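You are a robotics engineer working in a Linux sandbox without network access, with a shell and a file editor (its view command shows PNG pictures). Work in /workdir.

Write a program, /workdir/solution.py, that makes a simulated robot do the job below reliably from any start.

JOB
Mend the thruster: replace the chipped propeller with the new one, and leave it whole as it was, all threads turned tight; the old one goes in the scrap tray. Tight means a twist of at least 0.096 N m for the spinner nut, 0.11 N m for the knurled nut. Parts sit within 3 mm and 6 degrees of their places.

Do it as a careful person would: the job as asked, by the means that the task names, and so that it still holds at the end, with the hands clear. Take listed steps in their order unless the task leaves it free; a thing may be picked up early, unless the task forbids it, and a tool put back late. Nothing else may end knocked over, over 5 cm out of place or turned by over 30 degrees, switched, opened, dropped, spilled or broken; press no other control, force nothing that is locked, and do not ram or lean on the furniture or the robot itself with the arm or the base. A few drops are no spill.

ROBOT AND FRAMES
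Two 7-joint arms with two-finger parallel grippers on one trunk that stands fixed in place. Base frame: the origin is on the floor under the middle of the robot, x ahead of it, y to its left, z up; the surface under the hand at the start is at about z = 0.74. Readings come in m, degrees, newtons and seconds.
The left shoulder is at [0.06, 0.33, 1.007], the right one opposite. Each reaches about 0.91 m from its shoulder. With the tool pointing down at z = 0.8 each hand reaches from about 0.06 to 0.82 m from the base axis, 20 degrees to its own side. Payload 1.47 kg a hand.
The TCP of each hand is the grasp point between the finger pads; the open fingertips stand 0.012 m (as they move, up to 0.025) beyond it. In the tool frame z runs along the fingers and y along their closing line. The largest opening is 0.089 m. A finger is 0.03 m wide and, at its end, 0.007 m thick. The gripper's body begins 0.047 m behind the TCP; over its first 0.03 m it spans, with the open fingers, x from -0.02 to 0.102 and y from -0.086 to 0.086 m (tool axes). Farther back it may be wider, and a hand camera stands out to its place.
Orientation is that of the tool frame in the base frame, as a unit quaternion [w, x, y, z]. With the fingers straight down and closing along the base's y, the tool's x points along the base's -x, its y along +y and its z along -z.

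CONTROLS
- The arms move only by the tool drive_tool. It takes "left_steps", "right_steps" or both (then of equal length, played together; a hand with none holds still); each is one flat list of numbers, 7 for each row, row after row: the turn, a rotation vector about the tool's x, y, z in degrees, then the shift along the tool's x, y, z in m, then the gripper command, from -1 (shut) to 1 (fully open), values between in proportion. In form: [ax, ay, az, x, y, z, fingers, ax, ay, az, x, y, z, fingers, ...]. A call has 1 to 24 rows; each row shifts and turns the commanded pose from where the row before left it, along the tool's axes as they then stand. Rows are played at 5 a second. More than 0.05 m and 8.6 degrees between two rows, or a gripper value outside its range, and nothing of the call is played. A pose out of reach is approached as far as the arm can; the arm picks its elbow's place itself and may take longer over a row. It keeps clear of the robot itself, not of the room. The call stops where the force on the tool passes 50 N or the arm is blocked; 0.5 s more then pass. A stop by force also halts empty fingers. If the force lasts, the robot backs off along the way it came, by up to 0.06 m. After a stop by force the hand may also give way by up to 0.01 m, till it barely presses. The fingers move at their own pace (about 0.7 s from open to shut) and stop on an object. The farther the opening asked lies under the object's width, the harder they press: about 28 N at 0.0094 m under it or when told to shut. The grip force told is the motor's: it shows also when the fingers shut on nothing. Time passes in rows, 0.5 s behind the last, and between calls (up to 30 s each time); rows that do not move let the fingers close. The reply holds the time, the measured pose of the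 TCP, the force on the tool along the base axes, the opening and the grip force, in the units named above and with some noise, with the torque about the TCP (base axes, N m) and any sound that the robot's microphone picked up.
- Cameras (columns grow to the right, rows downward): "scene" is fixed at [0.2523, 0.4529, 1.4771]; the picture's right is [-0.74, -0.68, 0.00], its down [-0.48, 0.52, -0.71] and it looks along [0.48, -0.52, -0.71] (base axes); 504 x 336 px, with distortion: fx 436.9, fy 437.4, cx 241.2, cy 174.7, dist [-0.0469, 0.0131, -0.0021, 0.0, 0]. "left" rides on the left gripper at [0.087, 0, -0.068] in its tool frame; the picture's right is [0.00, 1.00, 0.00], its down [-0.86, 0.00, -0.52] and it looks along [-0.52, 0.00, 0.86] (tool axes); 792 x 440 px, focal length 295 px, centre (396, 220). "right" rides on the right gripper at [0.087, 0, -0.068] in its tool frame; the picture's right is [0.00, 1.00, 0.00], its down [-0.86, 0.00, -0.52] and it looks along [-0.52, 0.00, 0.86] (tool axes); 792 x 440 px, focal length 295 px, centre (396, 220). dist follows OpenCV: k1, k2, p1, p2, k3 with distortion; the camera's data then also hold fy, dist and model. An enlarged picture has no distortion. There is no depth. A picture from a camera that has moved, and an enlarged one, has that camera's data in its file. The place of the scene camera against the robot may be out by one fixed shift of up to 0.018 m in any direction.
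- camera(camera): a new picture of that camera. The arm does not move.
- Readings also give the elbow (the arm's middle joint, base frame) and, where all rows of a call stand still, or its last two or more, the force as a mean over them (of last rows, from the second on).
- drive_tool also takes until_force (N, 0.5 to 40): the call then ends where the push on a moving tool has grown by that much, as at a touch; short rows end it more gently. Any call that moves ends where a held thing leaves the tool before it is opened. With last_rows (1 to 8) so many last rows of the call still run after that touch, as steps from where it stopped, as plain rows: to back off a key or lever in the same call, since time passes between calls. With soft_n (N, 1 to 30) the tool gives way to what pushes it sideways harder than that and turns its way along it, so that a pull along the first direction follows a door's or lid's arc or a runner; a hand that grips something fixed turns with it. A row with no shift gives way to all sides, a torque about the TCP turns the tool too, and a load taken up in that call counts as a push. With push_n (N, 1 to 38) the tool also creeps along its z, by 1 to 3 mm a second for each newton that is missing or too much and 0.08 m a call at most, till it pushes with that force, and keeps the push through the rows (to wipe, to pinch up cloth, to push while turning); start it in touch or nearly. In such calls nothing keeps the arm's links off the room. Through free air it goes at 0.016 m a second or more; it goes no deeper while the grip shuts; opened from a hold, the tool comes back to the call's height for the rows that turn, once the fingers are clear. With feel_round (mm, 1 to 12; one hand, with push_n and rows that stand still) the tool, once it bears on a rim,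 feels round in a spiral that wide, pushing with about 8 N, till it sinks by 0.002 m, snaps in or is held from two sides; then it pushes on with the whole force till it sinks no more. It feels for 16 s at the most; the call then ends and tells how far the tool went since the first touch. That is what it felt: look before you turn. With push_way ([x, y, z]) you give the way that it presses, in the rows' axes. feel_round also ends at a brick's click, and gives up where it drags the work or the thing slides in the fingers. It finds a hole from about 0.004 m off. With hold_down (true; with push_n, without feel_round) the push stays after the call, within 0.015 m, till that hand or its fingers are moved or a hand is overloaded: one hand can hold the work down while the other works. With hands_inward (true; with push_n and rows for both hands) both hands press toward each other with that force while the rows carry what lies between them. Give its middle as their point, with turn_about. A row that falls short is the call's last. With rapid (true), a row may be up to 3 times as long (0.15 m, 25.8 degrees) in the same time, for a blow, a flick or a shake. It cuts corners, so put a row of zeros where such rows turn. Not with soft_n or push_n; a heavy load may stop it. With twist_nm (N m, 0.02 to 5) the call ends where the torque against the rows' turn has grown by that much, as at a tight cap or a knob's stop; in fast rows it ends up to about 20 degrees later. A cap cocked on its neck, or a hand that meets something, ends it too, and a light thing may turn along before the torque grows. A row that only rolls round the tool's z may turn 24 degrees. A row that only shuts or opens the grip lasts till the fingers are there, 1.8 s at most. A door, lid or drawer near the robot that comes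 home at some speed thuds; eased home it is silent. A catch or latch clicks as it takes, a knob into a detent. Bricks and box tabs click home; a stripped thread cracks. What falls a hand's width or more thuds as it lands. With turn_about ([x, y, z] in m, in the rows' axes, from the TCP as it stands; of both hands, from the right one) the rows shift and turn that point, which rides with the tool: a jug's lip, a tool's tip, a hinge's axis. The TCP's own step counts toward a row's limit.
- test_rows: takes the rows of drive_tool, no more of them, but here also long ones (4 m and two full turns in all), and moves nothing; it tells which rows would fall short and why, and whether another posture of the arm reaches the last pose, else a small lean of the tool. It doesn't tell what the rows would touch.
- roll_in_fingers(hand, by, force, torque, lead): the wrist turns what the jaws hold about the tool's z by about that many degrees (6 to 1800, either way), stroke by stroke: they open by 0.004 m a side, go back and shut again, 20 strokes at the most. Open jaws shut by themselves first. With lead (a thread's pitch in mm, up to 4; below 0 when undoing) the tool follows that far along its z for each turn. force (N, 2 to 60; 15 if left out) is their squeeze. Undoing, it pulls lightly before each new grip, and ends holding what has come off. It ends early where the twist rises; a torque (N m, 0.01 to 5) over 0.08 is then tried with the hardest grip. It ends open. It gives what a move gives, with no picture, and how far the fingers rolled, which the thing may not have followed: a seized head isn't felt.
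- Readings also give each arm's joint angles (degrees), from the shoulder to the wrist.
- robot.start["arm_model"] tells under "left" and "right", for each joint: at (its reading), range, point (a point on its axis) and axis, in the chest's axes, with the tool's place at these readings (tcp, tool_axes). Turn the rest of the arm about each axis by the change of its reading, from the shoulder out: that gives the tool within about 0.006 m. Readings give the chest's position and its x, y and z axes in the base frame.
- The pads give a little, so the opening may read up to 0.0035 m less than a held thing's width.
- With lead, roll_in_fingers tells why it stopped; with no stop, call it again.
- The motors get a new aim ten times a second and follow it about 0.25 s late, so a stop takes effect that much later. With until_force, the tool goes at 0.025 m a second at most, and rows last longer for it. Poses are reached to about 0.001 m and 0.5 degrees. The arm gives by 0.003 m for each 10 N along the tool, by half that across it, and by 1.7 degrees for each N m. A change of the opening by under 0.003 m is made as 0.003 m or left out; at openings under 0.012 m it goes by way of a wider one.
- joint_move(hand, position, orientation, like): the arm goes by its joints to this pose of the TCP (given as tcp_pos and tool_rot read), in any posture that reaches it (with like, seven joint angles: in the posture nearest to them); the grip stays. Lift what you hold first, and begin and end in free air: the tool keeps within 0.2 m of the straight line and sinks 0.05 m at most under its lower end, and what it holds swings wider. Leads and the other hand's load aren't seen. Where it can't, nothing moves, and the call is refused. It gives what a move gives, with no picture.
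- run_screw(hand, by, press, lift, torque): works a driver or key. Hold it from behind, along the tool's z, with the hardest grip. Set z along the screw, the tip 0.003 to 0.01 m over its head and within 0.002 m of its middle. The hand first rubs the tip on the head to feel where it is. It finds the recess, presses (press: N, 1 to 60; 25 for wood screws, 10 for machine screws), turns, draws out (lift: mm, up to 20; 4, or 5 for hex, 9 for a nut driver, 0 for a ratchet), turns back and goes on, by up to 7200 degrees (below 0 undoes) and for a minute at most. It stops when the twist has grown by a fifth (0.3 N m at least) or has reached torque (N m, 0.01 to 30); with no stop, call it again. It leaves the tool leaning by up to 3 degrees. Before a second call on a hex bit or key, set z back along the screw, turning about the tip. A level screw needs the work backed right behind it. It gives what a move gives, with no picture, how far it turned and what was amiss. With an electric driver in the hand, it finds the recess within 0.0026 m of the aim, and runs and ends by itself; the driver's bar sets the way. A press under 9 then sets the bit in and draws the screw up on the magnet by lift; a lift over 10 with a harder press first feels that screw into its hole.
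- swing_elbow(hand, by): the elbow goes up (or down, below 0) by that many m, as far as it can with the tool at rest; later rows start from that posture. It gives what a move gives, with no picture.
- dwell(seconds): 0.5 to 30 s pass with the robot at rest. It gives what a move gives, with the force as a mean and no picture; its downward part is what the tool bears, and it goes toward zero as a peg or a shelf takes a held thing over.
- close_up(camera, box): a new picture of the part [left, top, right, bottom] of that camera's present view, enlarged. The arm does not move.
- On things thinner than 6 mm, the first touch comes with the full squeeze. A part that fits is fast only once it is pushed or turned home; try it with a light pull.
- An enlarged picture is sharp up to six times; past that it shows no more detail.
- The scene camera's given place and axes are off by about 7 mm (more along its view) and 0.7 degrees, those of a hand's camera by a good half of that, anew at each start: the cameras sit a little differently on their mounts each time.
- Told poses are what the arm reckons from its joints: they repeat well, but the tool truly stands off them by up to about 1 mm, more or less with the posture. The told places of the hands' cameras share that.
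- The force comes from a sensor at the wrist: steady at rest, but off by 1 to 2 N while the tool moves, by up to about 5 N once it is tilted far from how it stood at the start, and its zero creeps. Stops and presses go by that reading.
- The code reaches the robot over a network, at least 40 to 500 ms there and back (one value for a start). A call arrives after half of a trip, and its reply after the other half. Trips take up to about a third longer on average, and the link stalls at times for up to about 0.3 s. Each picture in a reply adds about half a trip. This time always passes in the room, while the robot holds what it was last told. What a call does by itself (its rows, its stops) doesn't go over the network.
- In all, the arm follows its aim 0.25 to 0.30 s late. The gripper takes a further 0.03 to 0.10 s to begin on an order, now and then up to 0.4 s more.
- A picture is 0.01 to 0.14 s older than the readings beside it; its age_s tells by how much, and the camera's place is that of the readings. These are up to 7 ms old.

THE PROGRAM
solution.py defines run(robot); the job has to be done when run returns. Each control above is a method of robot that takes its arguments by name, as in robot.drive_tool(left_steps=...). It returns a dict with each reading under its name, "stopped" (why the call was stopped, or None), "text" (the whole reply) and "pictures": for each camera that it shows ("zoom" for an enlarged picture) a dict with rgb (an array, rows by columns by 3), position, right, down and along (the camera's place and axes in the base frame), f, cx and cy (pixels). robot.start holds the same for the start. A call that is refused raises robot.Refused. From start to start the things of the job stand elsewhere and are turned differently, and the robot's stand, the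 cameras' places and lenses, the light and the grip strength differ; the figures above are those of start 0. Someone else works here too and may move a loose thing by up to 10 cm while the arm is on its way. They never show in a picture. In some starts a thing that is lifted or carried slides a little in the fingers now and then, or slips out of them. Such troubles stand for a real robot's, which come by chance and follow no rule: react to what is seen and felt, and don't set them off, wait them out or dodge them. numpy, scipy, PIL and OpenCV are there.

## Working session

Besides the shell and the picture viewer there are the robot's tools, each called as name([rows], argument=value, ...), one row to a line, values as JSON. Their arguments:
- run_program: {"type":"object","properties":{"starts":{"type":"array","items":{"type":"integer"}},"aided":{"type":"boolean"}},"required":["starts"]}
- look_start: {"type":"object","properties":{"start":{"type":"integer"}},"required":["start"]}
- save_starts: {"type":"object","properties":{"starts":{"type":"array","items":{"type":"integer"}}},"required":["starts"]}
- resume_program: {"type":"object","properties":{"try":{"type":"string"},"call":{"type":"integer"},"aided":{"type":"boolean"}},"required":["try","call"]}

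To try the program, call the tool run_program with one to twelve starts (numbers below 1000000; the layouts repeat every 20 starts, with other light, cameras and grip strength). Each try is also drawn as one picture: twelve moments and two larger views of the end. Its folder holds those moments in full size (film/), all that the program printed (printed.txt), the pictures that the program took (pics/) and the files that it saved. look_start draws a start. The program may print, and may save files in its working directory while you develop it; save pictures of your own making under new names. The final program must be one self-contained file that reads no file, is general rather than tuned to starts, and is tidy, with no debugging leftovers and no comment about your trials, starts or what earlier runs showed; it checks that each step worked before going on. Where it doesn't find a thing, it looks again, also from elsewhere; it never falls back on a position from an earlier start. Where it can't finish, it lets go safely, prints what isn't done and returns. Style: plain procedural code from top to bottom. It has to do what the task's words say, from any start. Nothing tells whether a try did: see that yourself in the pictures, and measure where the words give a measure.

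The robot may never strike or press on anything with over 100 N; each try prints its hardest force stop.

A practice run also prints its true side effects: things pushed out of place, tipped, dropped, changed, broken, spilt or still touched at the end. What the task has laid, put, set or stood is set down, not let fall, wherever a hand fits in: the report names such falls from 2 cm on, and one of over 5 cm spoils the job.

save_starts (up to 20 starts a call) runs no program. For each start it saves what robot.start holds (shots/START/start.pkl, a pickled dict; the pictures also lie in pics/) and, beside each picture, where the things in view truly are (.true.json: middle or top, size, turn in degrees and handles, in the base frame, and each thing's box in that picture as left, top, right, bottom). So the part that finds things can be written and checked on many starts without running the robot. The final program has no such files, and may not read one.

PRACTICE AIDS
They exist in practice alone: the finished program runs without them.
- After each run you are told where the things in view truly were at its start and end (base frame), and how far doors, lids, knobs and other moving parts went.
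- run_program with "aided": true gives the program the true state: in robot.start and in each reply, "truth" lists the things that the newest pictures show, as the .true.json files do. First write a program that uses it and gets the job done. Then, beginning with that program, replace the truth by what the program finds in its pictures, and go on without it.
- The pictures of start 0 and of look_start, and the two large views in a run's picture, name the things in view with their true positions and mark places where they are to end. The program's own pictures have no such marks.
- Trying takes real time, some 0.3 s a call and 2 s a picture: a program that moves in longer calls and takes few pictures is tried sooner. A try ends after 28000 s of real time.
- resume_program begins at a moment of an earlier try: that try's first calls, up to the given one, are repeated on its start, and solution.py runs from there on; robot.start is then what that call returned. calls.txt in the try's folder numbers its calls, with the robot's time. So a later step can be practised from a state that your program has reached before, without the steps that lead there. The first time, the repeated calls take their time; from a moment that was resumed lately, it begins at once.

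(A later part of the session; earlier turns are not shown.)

```bash
cd /workdir && wc -l src/*.py && cat build.sh && cat src/a_head.py src/b_motion.py
```

```text
   51 src/a_head.py
  219 src/b_motion.py
  117 src/c_camera.py
   95 src/d_thruster.py
  194 src/e_parts.py
  207 src/f_table.py
  118 src/g_finding.py
  255 src/h_handling.py
   66 src/i_threads.py
  140 src/j_job.py
 1462 total
#!/bin/sh
# build.sh [dev tail]: src/*.py -> solution.py
cd /workdir; cat src/*.py > solution.py
[ -n "$1" ] && cat dev/tail_common.py "$@" >> solution.py
python3 -m py_compile solution.py
"""Replace the thruster's chipped propeller and build the thruster up again.

Lengths are in metres, angles in degrees, places in the base frame, heights over the
table. A part's pose is its middle and its axes, with z along its bore.
"""
from functools import cache
from types import SimpleNamespace

import cv2
import numpy as np
from scipy import ndimage
from scipy.optimize import least_squares
from scipy.spatial.transform import Rotation

# The robot.
SIDE = {"left": 1, "right": -1}
SHOULDER = {"left": np.array([0.06, 0.33]), "right": np.array([0.06, -0.33])}
REACH = (0.24, 0.71)            # from the shoulder, with the tool upright
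WRIST_RANGE = 135               # how far the last joint is used, either way
LEAN_RANGE = (-30, 60)          # how far the hand can lean just over the table
ROW_TIME = 0.2
FULL_OPENING, FINGER_HALF = 0.089, 0.015
CAMERA_PLACE = np.array([0.0865, 0.0, -0.068])
CAMERA_AXES = np.array([[0, 1, 0], [-0.8555, 0, -0.5178], [-0.5178, 0, 0.8555]]).T
FOCAL, PICTURE = 295.4, np.array([792, 440])
TABLE_GUESS = 0.74

# The thruster and the tray.
STUD_SPACING = 0.046            # from the shaft
NOZZLE_TOP, NUT_TOP = 0.087, 0.106
MOTOR_TOP, SHAFT_TOP, STUD_TOP = 0.054, 0.093, 0.101
THREAD_TURNS = 6
PLATE, PLATE_TOP = (0.08, 0.13), 0.01
TRAY, TRAY_FLOOR, TRAY_RIM = (0.10, 0.11), 0.004, 0.03

LOW = 0.045                     # a part at this height passes over the tray and loose parts,
OVER = 0.12                     # at this one over the thruster;
CLEAR = 0.15                    # so does an empty hand with its TCP here,
HIGH = 0.3                      # and here it has room to swing.
TIGHT = 0.2                     # N m; well over what the job asks
MAP_HALF, MAP_STEP, MAP_LAYER = 0.45, 0.003, 0.002

S = SimpleNamespace()           # what is known so far; run() fills it


class Slipped(Exception):
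    """The held part has left the fingers."""


class Unfinished(Exception):
    """The job cannot go on."""


# ---------------------------------------------------------------- moving

def turn(axis, degrees):
    return Rotation.from_euler(axis, degrees, degrees=True).as_matrix()


def tool_axes(yaw, lean=0.0):
    """Fingers down, turned by yaw; a lean over 0 lifts the camera's side."""
    return turn("z", yaw) @ turn("y", lean) @ np.diag([-1.0, 1.0, -1.0])


def yaw_of(axes):
    return np.degrees(np.arctan2(-axes[0, 1], axes[1, 1]))


def tilt_of(axes):
    return np.degrees(np.arccos(np.clip(axes[2, 2], -1, 1)))


def nearest_turn(angle, near, period=360):
    return near + (angle - near + period / 2) % period - period / 2


def apart(a, b):
    """The level distance between places."""
    return np.linalg.norm(np.asarray(a)[..., :2] - np.asarray(b)[..., :2], axis=-1)


def at(xy, height):
    """The point that lies that high over the table."""
    return np.array([xy[0], xy[1], S.table + height])


def tip_length(opening):
    """How far the fingertips stand beyond the TCP."""
    return np.interp(opening, [0.02, 0.03, 0.045, 0.06, 0.075, 0.089],
                     [0.0247, 0.0245, 0.0229, 0.0205, 0.0167, 0.0117])


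def opening_for(width):
    return width + (0.016 if width > 0.03 else 0.012)


def corner_depth(opening, lean):
    """How far the fingers' lowest corner lies under the TCP."""
    return tip_length(opening) * np.cos(np.radians(lean)) + FINGER_HALF * abs(np.sin(np.radians(lean)))


def middle_yaw(hand, xy):
    """The yaw at which the last joint is in the middle of its range."""
    way = np.asarray(xy)[:2] - SHOULDER[hand]
    return np.degrees(np.arctan2(way[1], way[0])) + 180 * SIDE[hand]


def wrist_yaws(hand, xy):
    return middle_yaw(hand, xy) + np.arange(-WRIST_RANGE, WRIST_RANGE + 1, 15)


def easy_yaw(hand, xy, wish=0.0):
    middle = middle_yaw(hand, xy)
    return np.clip(wish, middle - WRIST_RANGE, middle + WRIST_RANGE)


def reaches(hand, xy):
    return REACH[0] <= apart(xy, SHOULDER[hand]) <= REACH[1]


def can_lean(hand, place, yaw):
    return abs(yaw - middle_yaw(hand, place)) < 50 and 0.4 < apart(place, SHOULDER[hand]) < 0.7


def within_reach(hand, xy):
    distance = apart(xy, SHOULDER[hand])
    return SHOULDER[hand] + (xy[:2] - SHOULDER[hand]) * np.clip(distance, 0.28, 0.66) / distance


def hand_for(place, goal):
    """The hand that best serves both places; if neither can, the one nearer to the first."""
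    hand = min(SIDE, key=lambda name: max(apart(place, SHOULDER[name]), apart(goal, SHOULDER[name])))
    if reaches(hand, place) and reaches(hand, goal):
        return hand
    return min(SIDE, key=lambda name: abs(apart(place, SHOULDER[name]) - 0.45))


def command(name, **args):
    S.reading = getattr(S.robot, name)(**args)
    if S.held and opening_of(S.held.hand) < 0.4 * S.held.width:
        held, S.held = S.held, None
        held.part.pose, held.part.seen = pose_in_hand(held), False
        adopt_reading(held.hand)
        raise Slipped
    return S.reading


def tool_pose(hand):
    w, x, y, z = S.reading[hand + "_tool_rot"]
    return np.array(S.reading[hand + "_tcp_pos"]), Rotation.from_quat([x, y, z, w]).as_matrix()


def pose_in_hand(held):
    place, axes = tool_pose(held.hand)
    return place + axes @ held.middle, axes @ held.axes


def opening_of(hand):
    return S.reading[hand + "_gripper_width"]


def adopt_reading(hand):
    """Take the measured pose as the one that the next rows start from."""
    place, axes = tool_pose(hand)
    rough = middle_yaw(hand, place) + SIDE[hand] * S.reading[hand + "_joint angles"][6]
    S.aim[hand] = SimpleNamespace(place=place, axes=axes, yaw=nearest_turn(yaw_of(axes), rough),
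                                  lean=np.degrees(np.arctan2(axes[2, 0], -axes[2, 2])))


def note_drift(hand):
    """Have the next move make up for where the arm has come to rest."""
    place, axes = tool_pose(hand)
    aim = S.aim[hand]
    if np.linalg.norm(place - aim.place) > 0.0004:
        aim.place = place
    if Rotation.from_matrix(aim.axes.T @ axes).magnitude() > np.radians(0.35):
        aim.axes = axes


def settle(hand):
    command("dwell", seconds=0.5)
    note_drift(hand)


def finger_command(opening):
    return float(np.clip(2 * opening / FULL_OPENING - 1, -1, 1))


def set_fingers(hand, opening):
    S.fingers[hand] = finger_command(opening)
    command("drive_tool", **{hand + "_steps": [0, 0, 0, 0, 0, 0, S.fingers[hand]]})


def move(hand, place=None, yaw=None, lean=0.0, point=(0, 0, 0), via=(), speed=0.2, **guard):
    """Take a point that rides with the tool to a place, along straight lines.
    Returns why the move was stopped, or None."""
    aim = S.aim[hand]
    start, first_lean, row_turn = aim.place + aim.axes @ point, aim.lean, 7
    place = start if place is None else np.asarray(place, float)
    yaw = aim.yaw if yaw is None else yaw
    near_and_upright = np.linalg.norm(place - start) < 0.003 and lean == 0 and abs(aim.lean) < 2
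    if near_and_upright and abs(yaw - aim.yaw) > row_turn and not np.any(point):
        start, first_lean, row_turn, speed = np.array([*place[:2], start[2]]), lean, 23, 0.004
    corners = np.array([start, *via, place])
    run = np.cumsum([0, *np.linalg.norm(np.diff(corners, axis=0), axis=1)])
    count = int(np.ceil(max(1, run[-1] / (speed * ROW_TIME), np.hypot(yaw - aim.yaw, lean - first_lean) / row_turn)))
    rows, last, last_axes = [], aim.place, aim.axes
    for share in np.linspace(0, 1, count + 1):
        axes = tool_axes(aim.yaw + share * (yaw - aim.yaw), first_lean + share * (lean - first_lean))
        here = np.array([np.interp(share * run[-1], run, values) for values in corners.T]) - axes @ point
        row = [*Rotation.from_matrix(last_axes.T @ axes).as_rotvec(degrees=True), *last_axes.T @ (here - last)]
        if np.abs(row).max() > 1e-7:
            rows.append([round(float(value), 7) for value in row] + [S.fingers[hand]])
        last, last_axes = here, axes
    for first in range(0, len(rows), 24):
        reply = command("drive_tool", **{hand + "_steps": sum(rows[first:first + 24], [])}, **guard)
        why = reply["stopped"] or ("out of reach" if "out of reach" in reply["text"] else None)
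        if why:
            adopt_reading(hand)
            if "left the tool" in why:
                settle(hand)
            return why
    S.aim[hand] = SimpleNamespace(place=last, axes=last_axes, yaw=yaw, lean=lean)
    return None


def rise(hand, height, **how):
    """Go straight up until the TCP is at least that high."""
    aim = S.aim[hand]
    if aim.place[2] < S.table + height - 0.002:
        return move(hand, at(aim.place, height), lean=aim.lean, **how)
    return None


def travel(hand, xy, height):
    """Go over a place with the wrist in its middle, which keeps the shoulder from winding up."""
    move(hand, yaw=middle_yaw(hand, S.aim[hand].place))
    yaw = middle_yaw(hand, xy)
    move(hand, at(xy, height), yaw)
    if abs(S.reading[hand + "_joint angles"][2]) > 20:
        rise(hand, HIGH)
        x, y, z, w = Rotation.from_matrix(tool_axes(yaw)).as_quat().tolist()
        try:
            command("joint_move", hand=hand, position=S.aim[hand].place.tolist(), orientation=[w, x, y, z],
                    like=[float(180 - SIDE[hand] * yaw), 10, 0, 95, 0, 75, 0])
        except S.robot.Refused:
            command("swing_elbow", hand=hand, by=0.2)
        adopt_reading(hand)
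        move(hand, at(xy, height), yaw)


def stand_aside(hand):
    spot = [0.33, 0.40 * SIDE[hand]]
    if apart(S.aim[hand].place, spot) > 0.02:
        rise(hand, CLEAR)
        travel(hand, spot, HIGH)


def go_over(hand, xy, height, yaw, opening):
    """Bring the empty hand over a place, by a way that clears everything."""
    stand_aside("left" if hand == "right" else "right")
    rise(hand, CLEAR)
    S.fingers[hand] = finger_command(opening)
    if apart(S.aim[hand].place, xy) > 0.06:
        travel(hand, xy, height)
    if np.linalg.norm(S.aim[hand].place - at(xy, height)) > 0.002:
        move(hand, at(xy, height))
    move(hand, at(xy, height), yaw)
    if opening_of(hand) < opening - 0.003 or opening_of(hand) > opening + 0.01:
        set_fingers(hand, opening)
```

```bash
cd /workdir && cat src/c_camera.py src/d_thruster.py
```

```text
# ---------------------------------------------------------------- pictures

def camera_pose(tool, mount):
    """Place and axes (right, down, along) of a hand's camera; mount is its error."""
    place, axes = tool
    return (place + axes @ (CAMERA_PLACE + mount[:3]),
            axes @ CAMERA_AXES @ Rotation.from_rotvec(mount[3:]).as_matrix())


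def project(view, points):
    q = (np.asarray(points) - view.eye) @ view.axes
    return view.centre + view.f * q[..., :2] / np.maximum(q[..., 2:], 1e-3)


def take_picture(hand, point=None, radius=0.03):
    """The hand camera's whole view, or a close-up of a ball round a point."""
    settle(hand)
    tool = tool_pose(hand)
    eye, axes = camera_pose(tool, S.mount[hand])
    if point is None:
        picture = S.robot.camera(camera=hand)["pictures"][hand]
    else:
        q = (point - eye) @ axes
        half = np.clip(FOCAL * radius / q[2], 40, 220) * np.array([1.8, 1.0])
        middle = np.clip(PICTURE / 2 + FOCAL * q[:2] / q[2], half, PICTURE - half)
        box = [int(round(v)) for v in (*(middle - half), *(middle + half))]
        picture = S.robot.close_up(camera=hand, box=box)["pictures"]["zoom"]
    return SimpleNamespace(rgb=np.asarray(picture["rgb"], np.float32), f=picture["f"],
                           centre=np.array([picture["cx"], picture["cy"]]), eye=eye, axes=axes,
                           tool=tool, opening=opening_of(hand))


def look_round(hand, xy, height, target_height=None, radius=None):
    """Three pictures from over a place, with the camera on three sides of it."""
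    spot = within_reach(hand, xy)
    middle = middle_yaw(hand, spot)
    first = 1 if S.aim[hand].yaw > middle else -1
    views = []
    for wrist in (115 * first, 0, -115 * first):
        go_over(hand, spot, height, middle + wrist, FULL_OPENING)
        views.append(take_picture(hand, radius and at(xy, target_height), radius))
    return views


def behind_fingers(view, points, margin=0.001):
    """Which points the hand's own fingers hide from its camera."""
    place, axes = view.tool
    eye = (view.eye - place) @ axes
    ray = (points - place) @ axes - eye
    ray[np.abs(ray) < 1e-9] = 1e-9
    gap, tip = view.opening / 2 - margin, tip_length(view.opening) + margin
    hidden = np.zeros(ray.shape[:-1], bool)
    for side in (-1, 1):
        for outer, end in ((0.011, tip), (0.018, tip - 0.010), (0.06, tip - 0.036)):
            a = (np.array([-0.0155 - margin, side * gap, -0.06]) - eye) / ray
            b = (np.array([0.0155 + margin, side * (gap + outer + margin), end]) - eye) / ray
            enter, leave = np.minimum(a, b).max(-1), np.maximum(a, b).min(-1)
            hidden |= (enter < leave) & (enter < 1) & (leave > 0)
    return hidden


def in_sight(view, points, margin=0.001):
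    pixels = project(view, points)
    inside = ((pixels > 2) & (pixels < np.array(view.rgb.shape[1::-1]) - 3)).all(-1)
    return inside & ~behind_fingers(view, points, margin)


def level_grid(xy, half, step, height):
    """A square of points on a level plane; rows run along x, columns along y."""
    run = np.arange(-round(half / step), round(half / step) + 1) * step
    x, y = np.meshgrid(xy[0] + run, xy[1] + run, indexing="ij")
    return np.dstack([x, y, np.full_like(x, S.table + height)])


def pixels_per_metre(view, point):
    return view.f / ((point - view.eye) @ view.axes[:, 2])


def sample(view, grid):
    """The picture's colours at a grid of points."""
    pixels = project(view, grid).astype(np.float32)
    return cv2.remap(view.rgb, pixels[..., 0], pixels[..., 1], cv2.INTER_LINEAR,
                     borderMode=cv2.BORDER_REPLICATE)


def ring_mean(image, inner, outer):
    """The mean over a ring round each pixel; the radii are in pixels."""
    size = int(outer) + 1
    distance = np.hypot(*np.mgrid[-size:size + 1, -size:size + 1])
    kernel = ((distance >= inner) & (distance <= outer)).astype(np.float32)
    return cv2.filter2D(np.asarray(image, np.float32), -1, kernel / kernel.sum())


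def peaks(score, apart, count, least):
    """Indices of the highest local maxima."""
    score, found = score.copy(), []
    while len(found) < count and score.max() > least:
        i, j = np.unravel_index(score.argmax(), score.shape)
        found.append((i, j))
        cv2.circle(score, (int(j), int(i)), int(apart), float(least), -1)
    return found


def colour_masks(rgb):
    """Where the colours of the things of the job are."""
    r, g, b = np.moveaxis(np.asarray(rgb, np.float32) + 4, -1, 0)
    usual = np.median(rgb[::4, ::4].max(-1))
    yellow = (g > 0.58 * r) & (g < 1.05 * r) & (b < 0.7 * g)
    patches, count = ndimage.label(yellow)
    shine = (np.bincount(patches[r > 0.75 * usual], minlength=count + 1) / np.bincount(patches.ravel()).clip(1))[patches]
    plain = np.minimum(np.minimum(r, g), b) > 0.62 * np.maximum(np.maximum(r, g), b)
    return dict(orange=(g < 0.72 * r) & (g > 0.42 * r) & (b < 0.6 * g) & (r > 60),
                red=(g < 0.72 * r) & (b < 0.78 * r) & (b > 0.72 * g) & (r > 45),
                brass=yellow & (shine > 0.05), olive=yellow & (shine < 0.25),
                plain=plain, dark=plain & (g < 0.95 * usual))


# ---------------------------------------------------------------- the thruster

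def thruster_candidates(view):
    """Places and yaws where an orange ring has a dark nut on either side."""
    step = 0.002
    rim = level_grid(view.tool[0][:2] + [0.08, 0], 0.36, step, NOZZLE_TOP)
    tops = rim + [0, 0, NUT_TOP - NOZZLE_TOP - 0.004]
    orange = colour_masks(sample(view, rim))["orange"] & in_sight(view, rim)
    ring = ring_mean(orange, 0.0245 / step, 0.028 / step) - ring_mean(orange, 0.045 / step, 0.055 / step)
    rgb = sample(view, tops)
    dark = colour_masks(rgb)["plain"] & (rgb.mean(-1) < 0.62 * np.median(view.rgb)) & in_sight(view, tops)
    nut = ring_mean(dark, 0, 0.009 / step)
    found = []
    for i, j in peaks(ring, 0.03 / step, 8, 0.3):
        yaws = np.arange(-90, 90, 3)
        di, dj = np.array([-np.sin(np.radians(yaws)), np.cos(np.radians(yaws))]) * STUD_SPACING / step
        both = np.minimum(ndimage.map_coordinates(nut, [i + di, j + dj], order=1),
                          ndimage.map_coordinates(nut, [i - di, j - dj], order=1))
        yaw = np.degrees(np.angle((both ** 4 * np.exp(2j * np.radians(yaws))).sum())) / 2
        if both.max() > 0.4:
            found.append((ring[i, j] * both.max(), rim[i, j, :2], yaw))
    return [(xy, yaw) for _, xy, yaw in sorted(found, key=lambda item: -item[0])]


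def nut_hole(view, guess, within):
    """The pixel at the middle of the hole in a knurled nut's top, or None."""
    step = 0.0002
    grid = level_grid(guess, within + 0.008, step, NUT_TOP)
    shade = cv2.GaussianBlur(np.log(sample(view, grid).mean(-1) + 8), (0, 0), 0.8)
    face = ring_mean(shade, 0.003 / step, 0.007 / step)
    spread = np.sqrt(np.maximum(ring_mean(shade ** 2, 0.003 / step, 0.007 / step) - face ** 2, 0))
    score = face - ring_mean(shade, 0.001 / step, 0.002 / step) - 4 * spread
    score[np.linalg.norm(grid[..., :2] - guess[:2], axis=-1) > within] = 0
    score[ring_mean(in_sight(view, grid), 0, 0.005 / step) < 0.99] = 0
    found = peaks(score, 1, 1, 0.15)
    if not found:
        return None
    middle = np.array(found[0], float)
    angles, radii = np.linspace(0, 2 * np.pi, 48, endpoint=False), np.arange(6, 17, 0.25)
    ways = np.array([np.cos(angles), np.sin(angles)])
    for _ in range(2):
        spokes = ndimage.map_coordinates(shade, middle[:, None, None] + ways[..., None] * radii, order=1)
        weight = np.maximum(np.gradient(spokes, axis=1), 0) ** 3 + 1e-12
        edge = (weight * radii).sum(1) / weight.sum(1)
        middle += least_squares(lambda c: c[:2] @ ways + c[2] - edge, [0, 0, 11],
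                                loss="cauchy", f_scale=0.4).x[:2]
    return project(view, grid[0, 0] + [*middle * step, 0])


def stud_places(xy, yaw):
    across = turn("z", yaw)[:2, 1] * STUD_SPACING
    return np.array([xy - across, xy + across])


def fit_mount(sightings, xy, yaw):
    """The camera's mount error and the thruster's place that explain the sightings."""
    def misses(x):
        out = []
        for view, stud, pixel in sightings:
            view.eye, view.axes = camera_pose(view.tool, x[:6])
            hole = at(stud_places(x[6:8], np.degrees(x[8]))[stud], NUT_TOP)
            out.extend((project(view, hole) - pixel) / view.f * ((hole - view.eye) @ view.axes[:, 2]))
        return np.array([*np.array(out) / 0.0002, *x[:3] / 0.005, *x[3:6] / 0.006])

    x = np.array([0, 0, 0, 0, 0, 0, *xy, np.radians(yaw)])
    x = least_squares(misses, x, x_scale=0.001).x
    x = least_squares(misses, x, x_scale=0.001, loss="soft_l1", f_scale=2).x
    return x[:6], x[6:8], np.degrees(x[8]), np.percentile(np.abs(misses(x)[:-6]), 80) * 0.0002


def calibrate(hand, xy, yaw):
    """Look at the nuts from all round: that tells how the camera sits on the hand
    and where the thruster stands as this arm reckons it."""
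    sightings, miss = [], 1.0
    S.mount[hand] = np.zeros(6)
    for wrist, across, height in ((-135, 0, 0.24), (-135, -1, 0.16), (-135, 1, 0.16), (-45, 0, 0.17),
                                  (40, 0.6, 0.16), (40, -0.6, 0.16), (130, 0, 0.17), (130, 0, 0.24)):
        spot = xy + turn("z", yaw)[:2, 1] * STUD_SPACING * across
        if not reaches(hand, spot):
            spot = xy
        go_over(hand, spot, height, middle_yaw(hand, xy) + SIDE[hand] * wrist, FULL_OPENING)
        view = take_picture(hand, at(xy, NUT_TOP), 0.058)
        for stud, guess in enumerate(stud_places(xy, yaw)):
            pixel = nut_hole(view, guess, 0.025 if len(sightings) < 8 else 0.012)
            if pixel is not None:
                sightings.append((view, stud, pixel))
        if len(sightings) < 2:
            return False
        S.mount[hand], xy, yaw, miss = fit_mount(sightings, xy, yaw)
    if len(sightings) < 10 or miss > 0.0007:
        return False
    S.shaft[hand], S.studs[hand], S.yaw[hand] = xy, stud_places(xy, yaw), yaw
    return True
```

```bash
cd /workdir && cat src/e_parts.py src/f_table.py
```

```text
# ---------------------------------------------------------------- the parts and their edges

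def part_shape(profile, rings, lines=(), bore=0.0, period=None):
    """A turned part, from measures in mm. profile: (radius, height) up its side; rings: the
    round edges (radius, height, offset); lines: the straight ones, repeated every period."""
    points, tangents = [], []
    for radius, height, offset in rings:
        angle = np.linspace(0, 2 * np.pi, int(np.clip(4 * radius, 16, 64)), endpoint=False)
        cos, sin = np.cos(angle), np.sin(angle)
        points.extend(np.c_[radius * cos, offset + radius * sin, height + 0 * angle])
        tangents.extend(np.c_[-sin, cos, 0 * angle])
    for line in lines:
        for angle in range(0, 360, period):
            corners = np.array(line) @ turn("z", angle).T
            for a, b in zip(corners, corners[1:]):
                length = np.linalg.norm(b - a)
                count = int(np.ceil(length / 2.5))
                points.extend(a + (b - a) * (k + 0.5) / count for k in range(count))
                tangents.extend([(b - a) / length] * count)
    profile = np.array(profile) / 1000
    return SimpleNamespace(profile=profile, points=np.array(points) / 1000, tangents=np.array(tangents),
                           bore=bore / 1000, period=period, radius=profile[:, 0].max(),
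                           height=profile[-1, 1], reach=np.linalg.norm(np.array(points)[:, :2], axis=1).max() / 1000)


def list_parts():
    """width: between the pads; grip: the TCP over the underside; seat: the underside on the thruster;
    rests: the ways it can lie (tilt, turn about its own axis); turned: how far it is screwed on."""
    def part(name, shape, colour, rests, width, grip, seat, stud=None, pitch=None):
        return SimpleNamespace(name=name, shape=shape, colour=colour, rests=rests, width=width, grip=grip,
                               seat=seat, stud=stud, pitch=pitch, turned=2290 if pitch else 0,
                               pose=None, seen=False, missed=[])

    knurled = part_shape([(9, 0), (9, 4.9), (10.9, 5), (10.9, 18.4), (10.4, 19)],
                         [(9, 0, 0), (10.9, 5.2, 0), (10.9, 18.4, 0), (10.4, 19, 0), (2.3, 19, 0)])
    spinner = part_shape([(10, 0), (10, 13.3), (7.1, 19.3), (2.6, 23.5), (0, 24)], [(10, 0, 0), (10, 13.3, 0)])
    ear = [(-7.9, 28, 37), (-7.9, 53.8, 37), (7.9, 53.8, 37), (7.9, 28, 37)]
    nozzle = part_shape([(28.8, 0), (28.8, 37)],
                        [(28.8, 0, 0), (28.8, 36.6, 0), (25.9, 37, 0), (2.8, 37, 46), (2.8, 37, -46)], [ear], 25.5, 180)
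    blade = [(6.7, 3.3, 11.3), (17, 6.4, 13.4), (20.1, 4, 11.8), (21.3, 1.5, 10), (21.2, -2.2, 7.5),
             (19.3, -6.2, 4.8), (13.8, -7, 4.2), (6.7, -3.3, 6.7)]
    propeller = part_shape([(7.4, 0), (7.4, 25.4), (6.7, 26)], [(7.4, 0.3, 0), (7.4, 25.4, 0), (3.3, 25, 0)],
                           [blade], 4.5, 90)
    on_blades = [(0, 0), (180, 0), (122, 36), (134, 81), (68, 54), (34, 63)]
    return [
        *(part("knurled nut", knurled, "dark", [(0, 0), (180, 0), (90, 0)], 0.022, 0.0285, NOZZLE_TOP, stud, 0.0008)
          for stud in (0, 1)),
        part("nozzle", nozzle, "orange", [(0, 0), (180, 0), (90, 0), (90, 24), (90, -24)], 0.058, 0.04, 0.05),
        part("spinner nut", spinner, "plain", [(0, 0), (90, 0)], 0.020, 0.0265, 0.082, pitch=0.001),
        part("chipped propeller", propeller, "olive", on_blades, 0.0148, 0.04, 0.056),
        part("new propeller", propeller, "brass", on_blades, 0.0148, 0.04, 0.056)]


def depth_of(shape, axes):
    """How far a part that is turned like this reaches below its middle."""
    return max(-((shape.points - [0, 0, shape.height / 2]) @ axes[2]).min(), shape.height / 2 * abs(axes[2, 2]))


def body_points(part, axes):
    """Points on a part that is turned like this, from its middle."""
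    half = part.shape.height / 2
    return (np.array([*part.shape.points, [0, 0, 2 * half]]) - [0, 0, half]) @ axes.T


def outline(shape, pose, view):
    """Points on the edges that the camera sees of a part, and the edges' normals in the picture."""
    middle, axes = pose
    centre = np.array([0, 0, shape.height / 2])
    eye = (view.eye - middle) @ axes + centre
    height = np.arange(0.00075, shape.height, 0.0015)
    radius, above = (np.interp(z, *shape.profile.T[::-1]) for z in (height, height + 1e-5))
    slope = (above - radius) / 1e-5
    cos = (radius + slope * (eye[2] - height)) / np.hypot(*eye[:2])
    points, tangents, rim = [shape.points], [shape.tangents], np.abs(cos) < 0.98
    for side in (-1, 1):
        angle = np.arctan2(eye[1], eye[0]) + side * np.arccos(cos[rim])
        out = np.c_[np.cos(angle), np.sin(angle)]
        points.append(np.c_[out * radius[rim, None], height[rim]])
        tangents.append(np.c_[out * slope[rim, None], np.ones(rim.sum())])
    points, tangents = np.concatenate(points), np.concatenate(tangents)
    ray = (eye - points) / np.linalg.norm(eye - points, axis=1, keepdims=True)
    path = points + ray * np.arange(0.0005, 0.07, 0.001)[:, None, None]
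    off_axis = np.hypot(path[..., 0], path[..., 1])
    solid = np.interp(path[..., 2], *shape.profile.T[::-1], left=0, right=0) - 0.0002
    hidden = ((off_axis < solid) & (off_axis > shape.bore + 0.0002)).any(0)
    points, tangents = (points[~hidden] - centre) @ axes.T + middle, tangents[~hidden] @ axes.T
    along = project(view, points + 1e-4 * tangents) - project(view, points)
    normals = along[:, 1] - 1j * along[:, 0]
    seen = in_sight(view, points)
    return points[seen], (normals / np.maximum(np.abs(normals), 1e-12))[seen]


def gradients(view, blur):
    """The picture's relative contrast across and down, as one complex number for each colour."""
    shade = cv2.GaussianBlur(np.log(view.rgb + 10), (0, 0), blur)
    return (cv2.Sobel(shade, -1, 1, 0) + 1j * cv2.Sobel(shade, -1, 0, 1)) * (blur / 8)


def edge_misses(view, slopes, points, normals, within):
    """How far from each point, along its normal, the picture has an edge, and how clear that is."""
    scale = pixels_per_metre(view, points.mean(0))
    run = np.linspace(-within, within, 41)
    spots = (project(view, points) @ [1, 1j])[:, None] + normals[:, None] * run * scale
    x, y = spots.real.astype(np.float32), spots.imag.astype(np.float32)
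    real, imaginary = (cv2.remap(part, x, y, cv2.INTER_CUBIC) for part in slopes)
    turned = (real + 1j * imaginary) * normals.conj()[:, None, None]
    across, along = (turned.real ** 2).sum(-1), (turned.imag ** 2).sum(-1)
    clear = np.maximum(across - 3 * along, 0) / (across + 0.015 ** 2)
    clear[:, 1:-1] *= (across[:, 1:-1] > across[:, :-2]) & (across[:, 1:-1] >= across[:, 2:])
    clear[:, [0, -1]] = 0
    best = (clear * across ** 0.15 * np.exp(-(run / within) ** 2)).argmax(1)
    return run[best], clear[np.arange(len(best)), best]


def fit_pose(shape, pose, views, frame, play):
    """Move a part's pose till its edges lie on those in the pictures. play: how far it may
    shift (m) along the frame's axes and turn (degrees) about them.
    Returns the pose and the share of its edges that is there."""
    slopes = []
    for view in views:
        slope = gradients(view, max(1.0, 0.00018 * pixels_per_metre(view, pose[0])))
        slopes.append((slope.real.copy(), slope.imag.copy()))
    play = np.array([*play[:3], *np.radians(play[3:])])
    (middle, axes), moved = pose, np.zeros(6)
    for within in (0.003, 0.003, 0.002, 0.002, 0.0013, 0.0013, 0.0009, 0.0009, 0.0006, 0.0006):
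        rows, misses, clear = [], [], []
        for view, slope in zip(views, slopes):
            points, normals = outline(shape, (middle, axes), view)
            if len(points) < 15:
                return pose, 0.0
            miss, weight = edge_misses(view, slope, points, normals, within)
            q = (points - view.eye) @ view.axes
            push = np.c_[normals.real, normals.imag, -(normals.real * q[:, 0] + normals.imag * q[:, 1]) / q[:, 2]]
            push = push @ view.axes.T
            rows.extend(np.c_[push @ frame, np.cross(points - middle, push) @ frame] * play)
            misses.extend(miss)
            clear.extend(weight)
        rows, misses, clear, step = np.array(rows), np.array(misses), np.array(clear), np.zeros(6)
        for _ in range(4):
            weight = clear / ((within / 3) ** 2 + (misses - rows @ step) ** 2) / 2
            step = np.linalg.solve(rows.T * weight @ rows + np.eye(6), rows.T * weight @ misses - moved)
        moved += step
        middle = middle + frame @ (step * play)[:3]
        axes = Rotation.from_rotvec(frame @ (step * play)[3:]).as_matrix() @ axes
    return (middle, axes), np.mean(clear * np.exp(-(misses / 0.0005) ** 2))


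def edge_field(part, view, point, step):
    """For each pixel, how clearly an edge of the part's colour runs there (the length of a
    complex number) and which way (half its angle)."""
    scale = pixels_per_metre(view, point)
    slope = gradients(view, max(0.8, step / 4 * scale))
    coloured = ring_mean(colour_masks(view.rgb)[part.colour], 0, max(1.5, 0.001 * scale)) > 0.15
    field = coloured * (slope ** 2).sum(-1) / ((np.abs(slope) ** 2).sum(-1) + 0.02 ** 2)
    field = cv2.GaussianBlur(np.dstack([field.real, field.imag]), (0, 0), step / 2 * scale)
    return np.pad(field[..., 0] + 1j * field[..., 1], ((0, 1), (0, 1)))


def edge_match(shape, pose, view, field, shifts):
    """How well a part's edges suit a picture, for each shift of its pose."""
    points, normals = outline(shape, pose, view)
    if len(points) < 15:
        return np.zeros(len(shifts))
    some = np.linspace(0, len(points) - 1, 80).astype(int)
    q = ((points[some] - view.eye) @ view.axes).astype(np.float32) + (shifts @ view.axes).astype(np.float32)[:, None]
    x, y = (np.clip(view.f * q[..., k] / q[..., 2] + view.centre[k] + 0.5, -1, field.shape[1 - k] - 1).astype(int)
            for k in (0, 1))
    return (field[y, x] @ normals[some].conj() ** 2).real / len(some)


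def best_matches(shape, poses, shifts, views, fields):
    """For each pose, its best score and the pose at the shift that gives it."""
    found = []
    for middle, axes in poses:
        score = sum(edge_match(shape, (middle, axes), view, field, shifts) for view, field in zip(views, fields))
        found.append((score.max() / len(views), (middle + shifts[score.argmax()], axes)))
    return sorted(found, key=lambda item: -item[0])


def shift_grid(xs, ys, zs):
    return np.stack(np.meshgrid(xs, ys, zs), -1).reshape(-1, 3)


def resting_poses(part, xy, propped=False):
    """The ways a part can lie on level ground, or also propped on something."""
    poses = []
    for tilt, own_turn in part.rests + [(tilt, 0) for tilt in (25, 55, 125, 155) if propped]:
        yaws = range(0, 360, 15) if tilt % 180 else range(0, part.shape.period or 1, 6)
        for yaw in yaws:
            axes = turn("z", yaw) @ turn("y", tilt) @ turn("z", own_turn)
            poses.append((at(xy, depth_of(part.shape, axes)), axes))
    return poses


# ---------------------------------------------------------------- the table and the tray

def map_grid(height=0.0):
    return level_grid(S.centre, MAP_HALF, MAP_STEP, height)


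def map_cell(points):
    """Row and column on the map."""
    return (np.asarray(points)[..., :2] - S.centre + MAP_HALF) / MAP_STEP


def bare_table(view):
    """Where a picture shows nothing but the table's own plain surface."""
    grid = map_grid()
    shade = np.log(sample(view, grid) + 10)
    smooth = cv2.GaussianBlur(shade, (0, 0), 0.7)
    even = np.linalg.norm(np.gradient(smooth, axis=(0, 1)), axis=0).max(-1) < 0.045
    patches, count = ndimage.label(even & in_sight(view, grid, 0.004))
    close = np.bincount(patches[apart(grid, S.centre) < 0.2], minlength=count + 1)[1:]
    bare = np.zeros(patches.shape, bool)
    if count:
        own = np.median(shade[patches == close.argmax() + 1], axis=0)
        for patch in np.flatnonzero(np.bincount(patches.ravel())[1:] * MAP_STEP ** 2 > 0.004) + 1:
            unlike = np.median(shade[patches == patch], axis=0) - own
            if abs(unlike.mean()) < 0.17 and np.ptp(unlike) < 0.1:
                bare |= patches == patch
    return bare


def tray_in(views):
    """The middle and yaw of a red patch of the tray's size near the thruster, or None."""
    grid = map_grid(TRAY_RIM - 0.004)
    red, seen = np.zeros((2, *grid.shape[:2]), np.float32)
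    for view in views:
        sight = in_sight(view, grid)
        red, seen = red + (colour_masks(sample(view, grid))["red"] & sight), seen + sight
    red = np.where(seen > 0, red / np.maximum(seen, 1), 0.4)
    patch, found = level_grid([0, 0], 0.09, MAP_STEP, 0), []
    for yaw in range(0, 180, 3):
        core, edge, outer = (inside_box(patch, [0, 0], yaw, TRAY, margin) for margin in (-0.015, 0.002, 0.016))
        inside, around = edge - 0.7 * core, outer & ~edge
        score = cv2.filter2D(red, -1, inside / inside.sum() - around / around.sum())
        score -= apart(grid, S.centre) > 0.33
        found.append((score.max(), grid.reshape(-1, 3)[score.argmax(), :2], yaw))
    score, xy, yaw = max(found, key=lambda item: item[0])
    return (xy, yaw) if score > 0.5 else None


def survey(hand, xy=None):
    """Note where the table is free, and where the tray stands."""
    views = look_round(hand, S.centre if xy is None else xy, 0.33)
    free = np.any([bare_table(view) for view in views], axis=0)
    S.free = ndimage.binary_closing(free, iterations=1)
    S.tray = tray_in(views)


def inside_box(points, xy, yaw, size, margin=0.0):
    return (np.abs((np.asarray(points)[..., :2] - xy) @ turn("z", yaw)[:2, :2]) < np.array(size) / 2 + margin).all(-1)


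def relief(without=None):
    """A map of how high things stand. What is not known is taken to rise steeply from its rim."""
    grid = map_grid()
    taken = ~S.free
    for part in S.parts:
        if part.pose is not None:
            taken &= apart(grid, part.pose[0]) > part.shape.reach + 0.008
    heights = taken * np.minimum(0.005 + 1.5 * MAP_STEP * ndimage.distance_transform_edt(taken), HIGH)
    heights[inside_box(grid, S.centre, S.heading, PLATE, 0.015)] = 0
    if S.tray:
        heights[inside_box(grid, *S.tray, TRAY, 0.015)] = 0
        heights[inside_box(grid, *S.tray, TRAY, 0.002)] = TRAY_RIM
        heights[inside_box(grid, *S.tray, TRAY, -0.009)] = TRAY_FLOOR
    heights[inside_box(grid, S.centre, S.heading, PLATE)] = PLATE_TOP
    heights[inside_box(grid, S.centre, S.heading, (0.01, 2 * STUD_SPACING)) | (apart(grid, S.centre) < 0.021)] = MOTOR_TOP
    heights[apart(grid, S.centre) < 0.004] = SHAFT_TOP
    for stud in stud_places(S.centre, S.heading):
        heights[apart(grid, stud) < 0.007] = STUD_TOP
    for part in S.parts:
        if part is not without and part.seen:
            middle, points = part.pose[0], part.pose[0] + body_points(part, part.pose[1])
            under = np.zeros(heights.shape, np.uint8)
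            for row, column in map_cell(points).round().astype(int).tolist():
                cv2.line(under, (column, row), tuple(map_cell(middle).round().astype(int).tolist()[::-1]), 1, 2)
            heights = np.maximum(heights, under * (points[:, 2].max() - S.table))
    return heights


def gap_maps(without):
    """For each layer over the table, a map of the level distance to things (below 0 within them)."""
    heights, layers = relief(without), []
    for height in np.arange(0, 0.2, MAP_LAYER):
        free = (heights <= height).astype(np.uint8)
        layers.append(cv2.distanceTransform(free, cv2.DIST_L2, 5) - cv2.distanceTransform(1 - free, cv2.DIST_L2, 5)
                      + 0.5 - free)
    return np.clip(np.array(layers) * MAP_STEP, -0.05, 0.05)


@cache
def hand_points(opening):
    """Points that fill the fingers, their links, the body, the camera and the wrist, in the tool's frame."""
    tip, half = tip_length(opening), opening / 2
    boxes = [(-0.015, 0.015, half, half + 0.008, tip - 0.01, tip), (-0.015, 0.015, half, half + 0.016, -0.015, tip - 0.01),
             (-0.02, 0.02, 0, min(half + 0.045, 0.086), -0.047, -0.015), (-0.022, 0.022, 0, 0.08, -0.08, -0.047),
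             (0.02, 0.102, 0, 0.05, -0.08, -0.047), (-0.05, 0.06, 0, 0.07, -0.2, -0.09)]
    points = []
    for box in boxes:
        step = 0.008 if box[5] > -0.05 else 0.02
        points.extend(shift_grid(*(np.linspace(a, b, int((b - a) / step) + 2) for a, b in zip(box[::2], box[1::2]))))
    return np.concatenate([points, np.array(points) * [1, -1, 1]])


def crowding(gaps, grip):
    """0 where the open hand has room, 1 where it touches something, more where it is in it."""
    points = hand_points(round(opening_for(grip.width), 3)) @ tool_axes(grip.yaw, grip.lean).T + grip.place
    layer = np.ceil((points[:, 2] - S.table) / MAP_LAYER)
    gap = ndimage.map_coordinates(gaps, [layer, *map_cell(points).T], order=1, mode="nearest").min()
    return np.exp(-max(gap, 0) / 0.003) + 100 * max(-gap, 0)


def new_grip(place, yaw, lean, width, cost=0.0, rough=False):
    """A pose of the hand round something that wide; the cost counts against it.
    A rough grip may turn the part."""
    return SimpleNamespace(place=place, yaw=yaw, lean=lean, width=width, cost=cost, rough=rough)


def roomiest(hand, part, grips):
    """The grip that has most room, is easy for the arm and is unlike those that missed."""
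    gaps, costs = gap_maps(part), []
    for grip in grips:
        wrist = abs(grip.yaw - middle_yaw(hand, grip.place))
        strain = (2e-4 * wrist + 0.02 * max(wrist - WRIST_RANGE, 0) + 1e-4 * abs(grip.lean) * max(wrist - 50, 0)
                  + 2 * (grip.lean > 35 and not can_lean(hand, grip.place, grip.yaw)))
        alike = sum(np.exp(-(nearest_turn(grip.yaw - miss.yaw, 0, 180) / 30) ** 2 - ((grip.lean - miss.lean) / 30) ** 2
                           - (np.linalg.norm(grip.place - miss.place) / 0.012) ** 2)
                    for miss in (part.missed if part else []))
        costs.append(grip.cost + crowding(gaps, grip) + strain + 0.5 * alike)
    return grips[np.argmin(costs)]


def safe_height(xy):
    """From where on the empty hand can roll over a place."""
    heights, off = relief(), apart(map_grid(), xy)
    return max(CLEAR, heights[off < 0.06].max(initial=0) + 0.035, heights[off < 0.115].max(initial=0) - 0.035)


def room_round(without):
    """A map of the distance to the nearest thing or edge."""
    grid = map_grid()
    room = ndimage.distance_transform_edt(S.free & ~inside_box(grid, S.centre, S.heading, PLATE, 0.025)) * MAP_STEP
    for part in S.parts:
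        if part is not without and part.pose is not None:
            room = np.minimum(room, apart(grid, part.pose[0]) - part.shape.reach)
    return room


def free_spots(hands, radius, without=None):
    """Places near the thruster where a thing of this radius has room round it, each with a cost."""
    grid, room = map_grid(), room_round(without)
    score = (np.minimum(room - radius, 0.04) - 0.06 * apart(grid, S.centre) - (room < radius + 0.005)
             - 0.3 * np.maximum(np.abs(grid[..., 0] - S.centre[0] + 0.05) - 0.05, 0))
    for hand in hands:
        score -= np.maximum(np.abs(apart(grid, SHOULDER[hand]) - 0.47) - 0.17, 0)
    if score.max() < -0.5:
        raise Unfinished("there is no room on the table")
    return [(grid[cell][:2], 20 * (score.max() - score[cell]))
            for cell in peaks(score, 0.03 / MAP_STEP, 16, score.max() - 0.03)]


def touch_table(hand):
    """Find the table's height with the fingertips."""
    spot, _ = free_spots([hand], 0.03)[0]
    grips = [new_grip(at(spot, 0.025), yaw, 0, 0.018) for yaw in wrist_yaws(hand, spot)]
    go_over(hand, spot, CLEAR, roomiest(hand, None, grips).yaw, 0.03)
    move(hand, at(spot, 0.06), speed=0.025, until_force=3)
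    if not move(hand, at(spot, -0.01), speed=0.012, until_force=3):
        raise Unfinished("the table was not felt")
    settle(hand)
    S.table = tool_pose(hand)[0][2] - tip_length(0.03)
    rise(hand, CLEAR)


def find_thruster():
    """Find the thruster, the table's height and how both cameras sit."""
    for hand, spot in (("right", [0.44, -0.03]), ("left", [0.42, 0.15]), ("right", [0.42, -0.2]), ("left", [0.55, 0.05])):
        go_over(hand, spot, 0.34, easy_yaw(hand, spot), FULL_OPENING)
        for S.centre, S.heading in thruster_candidates(take_picture(hand))[:2]:
            hands = sorted(SIDE, key=lambda name: -apart(S.centre, SHOULDER[name]))
            if not reaches(hands[0], S.centre):
                continue
            survey(hands[0])
            touch_table(hands[0])
            if all(calibrate(name, S.centre, S.heading) or calibrate(name, S.centre, S.heading) for name in hands):
                S.centre, S.heading = S.shaft[hands[1]], S.yaw[hands[1]]
                survey(hands[1])
                return
    raise Unfinished("the thruster was not found")


def find_tray(hand):
    for shift in ([0, 0], [-0.08, -0.14], [-0.08, 0.14]):
        survey(hand, S.centre + shift)
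        if S.tray:
            return
    raise Unfinished("the scrap tray was not found")
```

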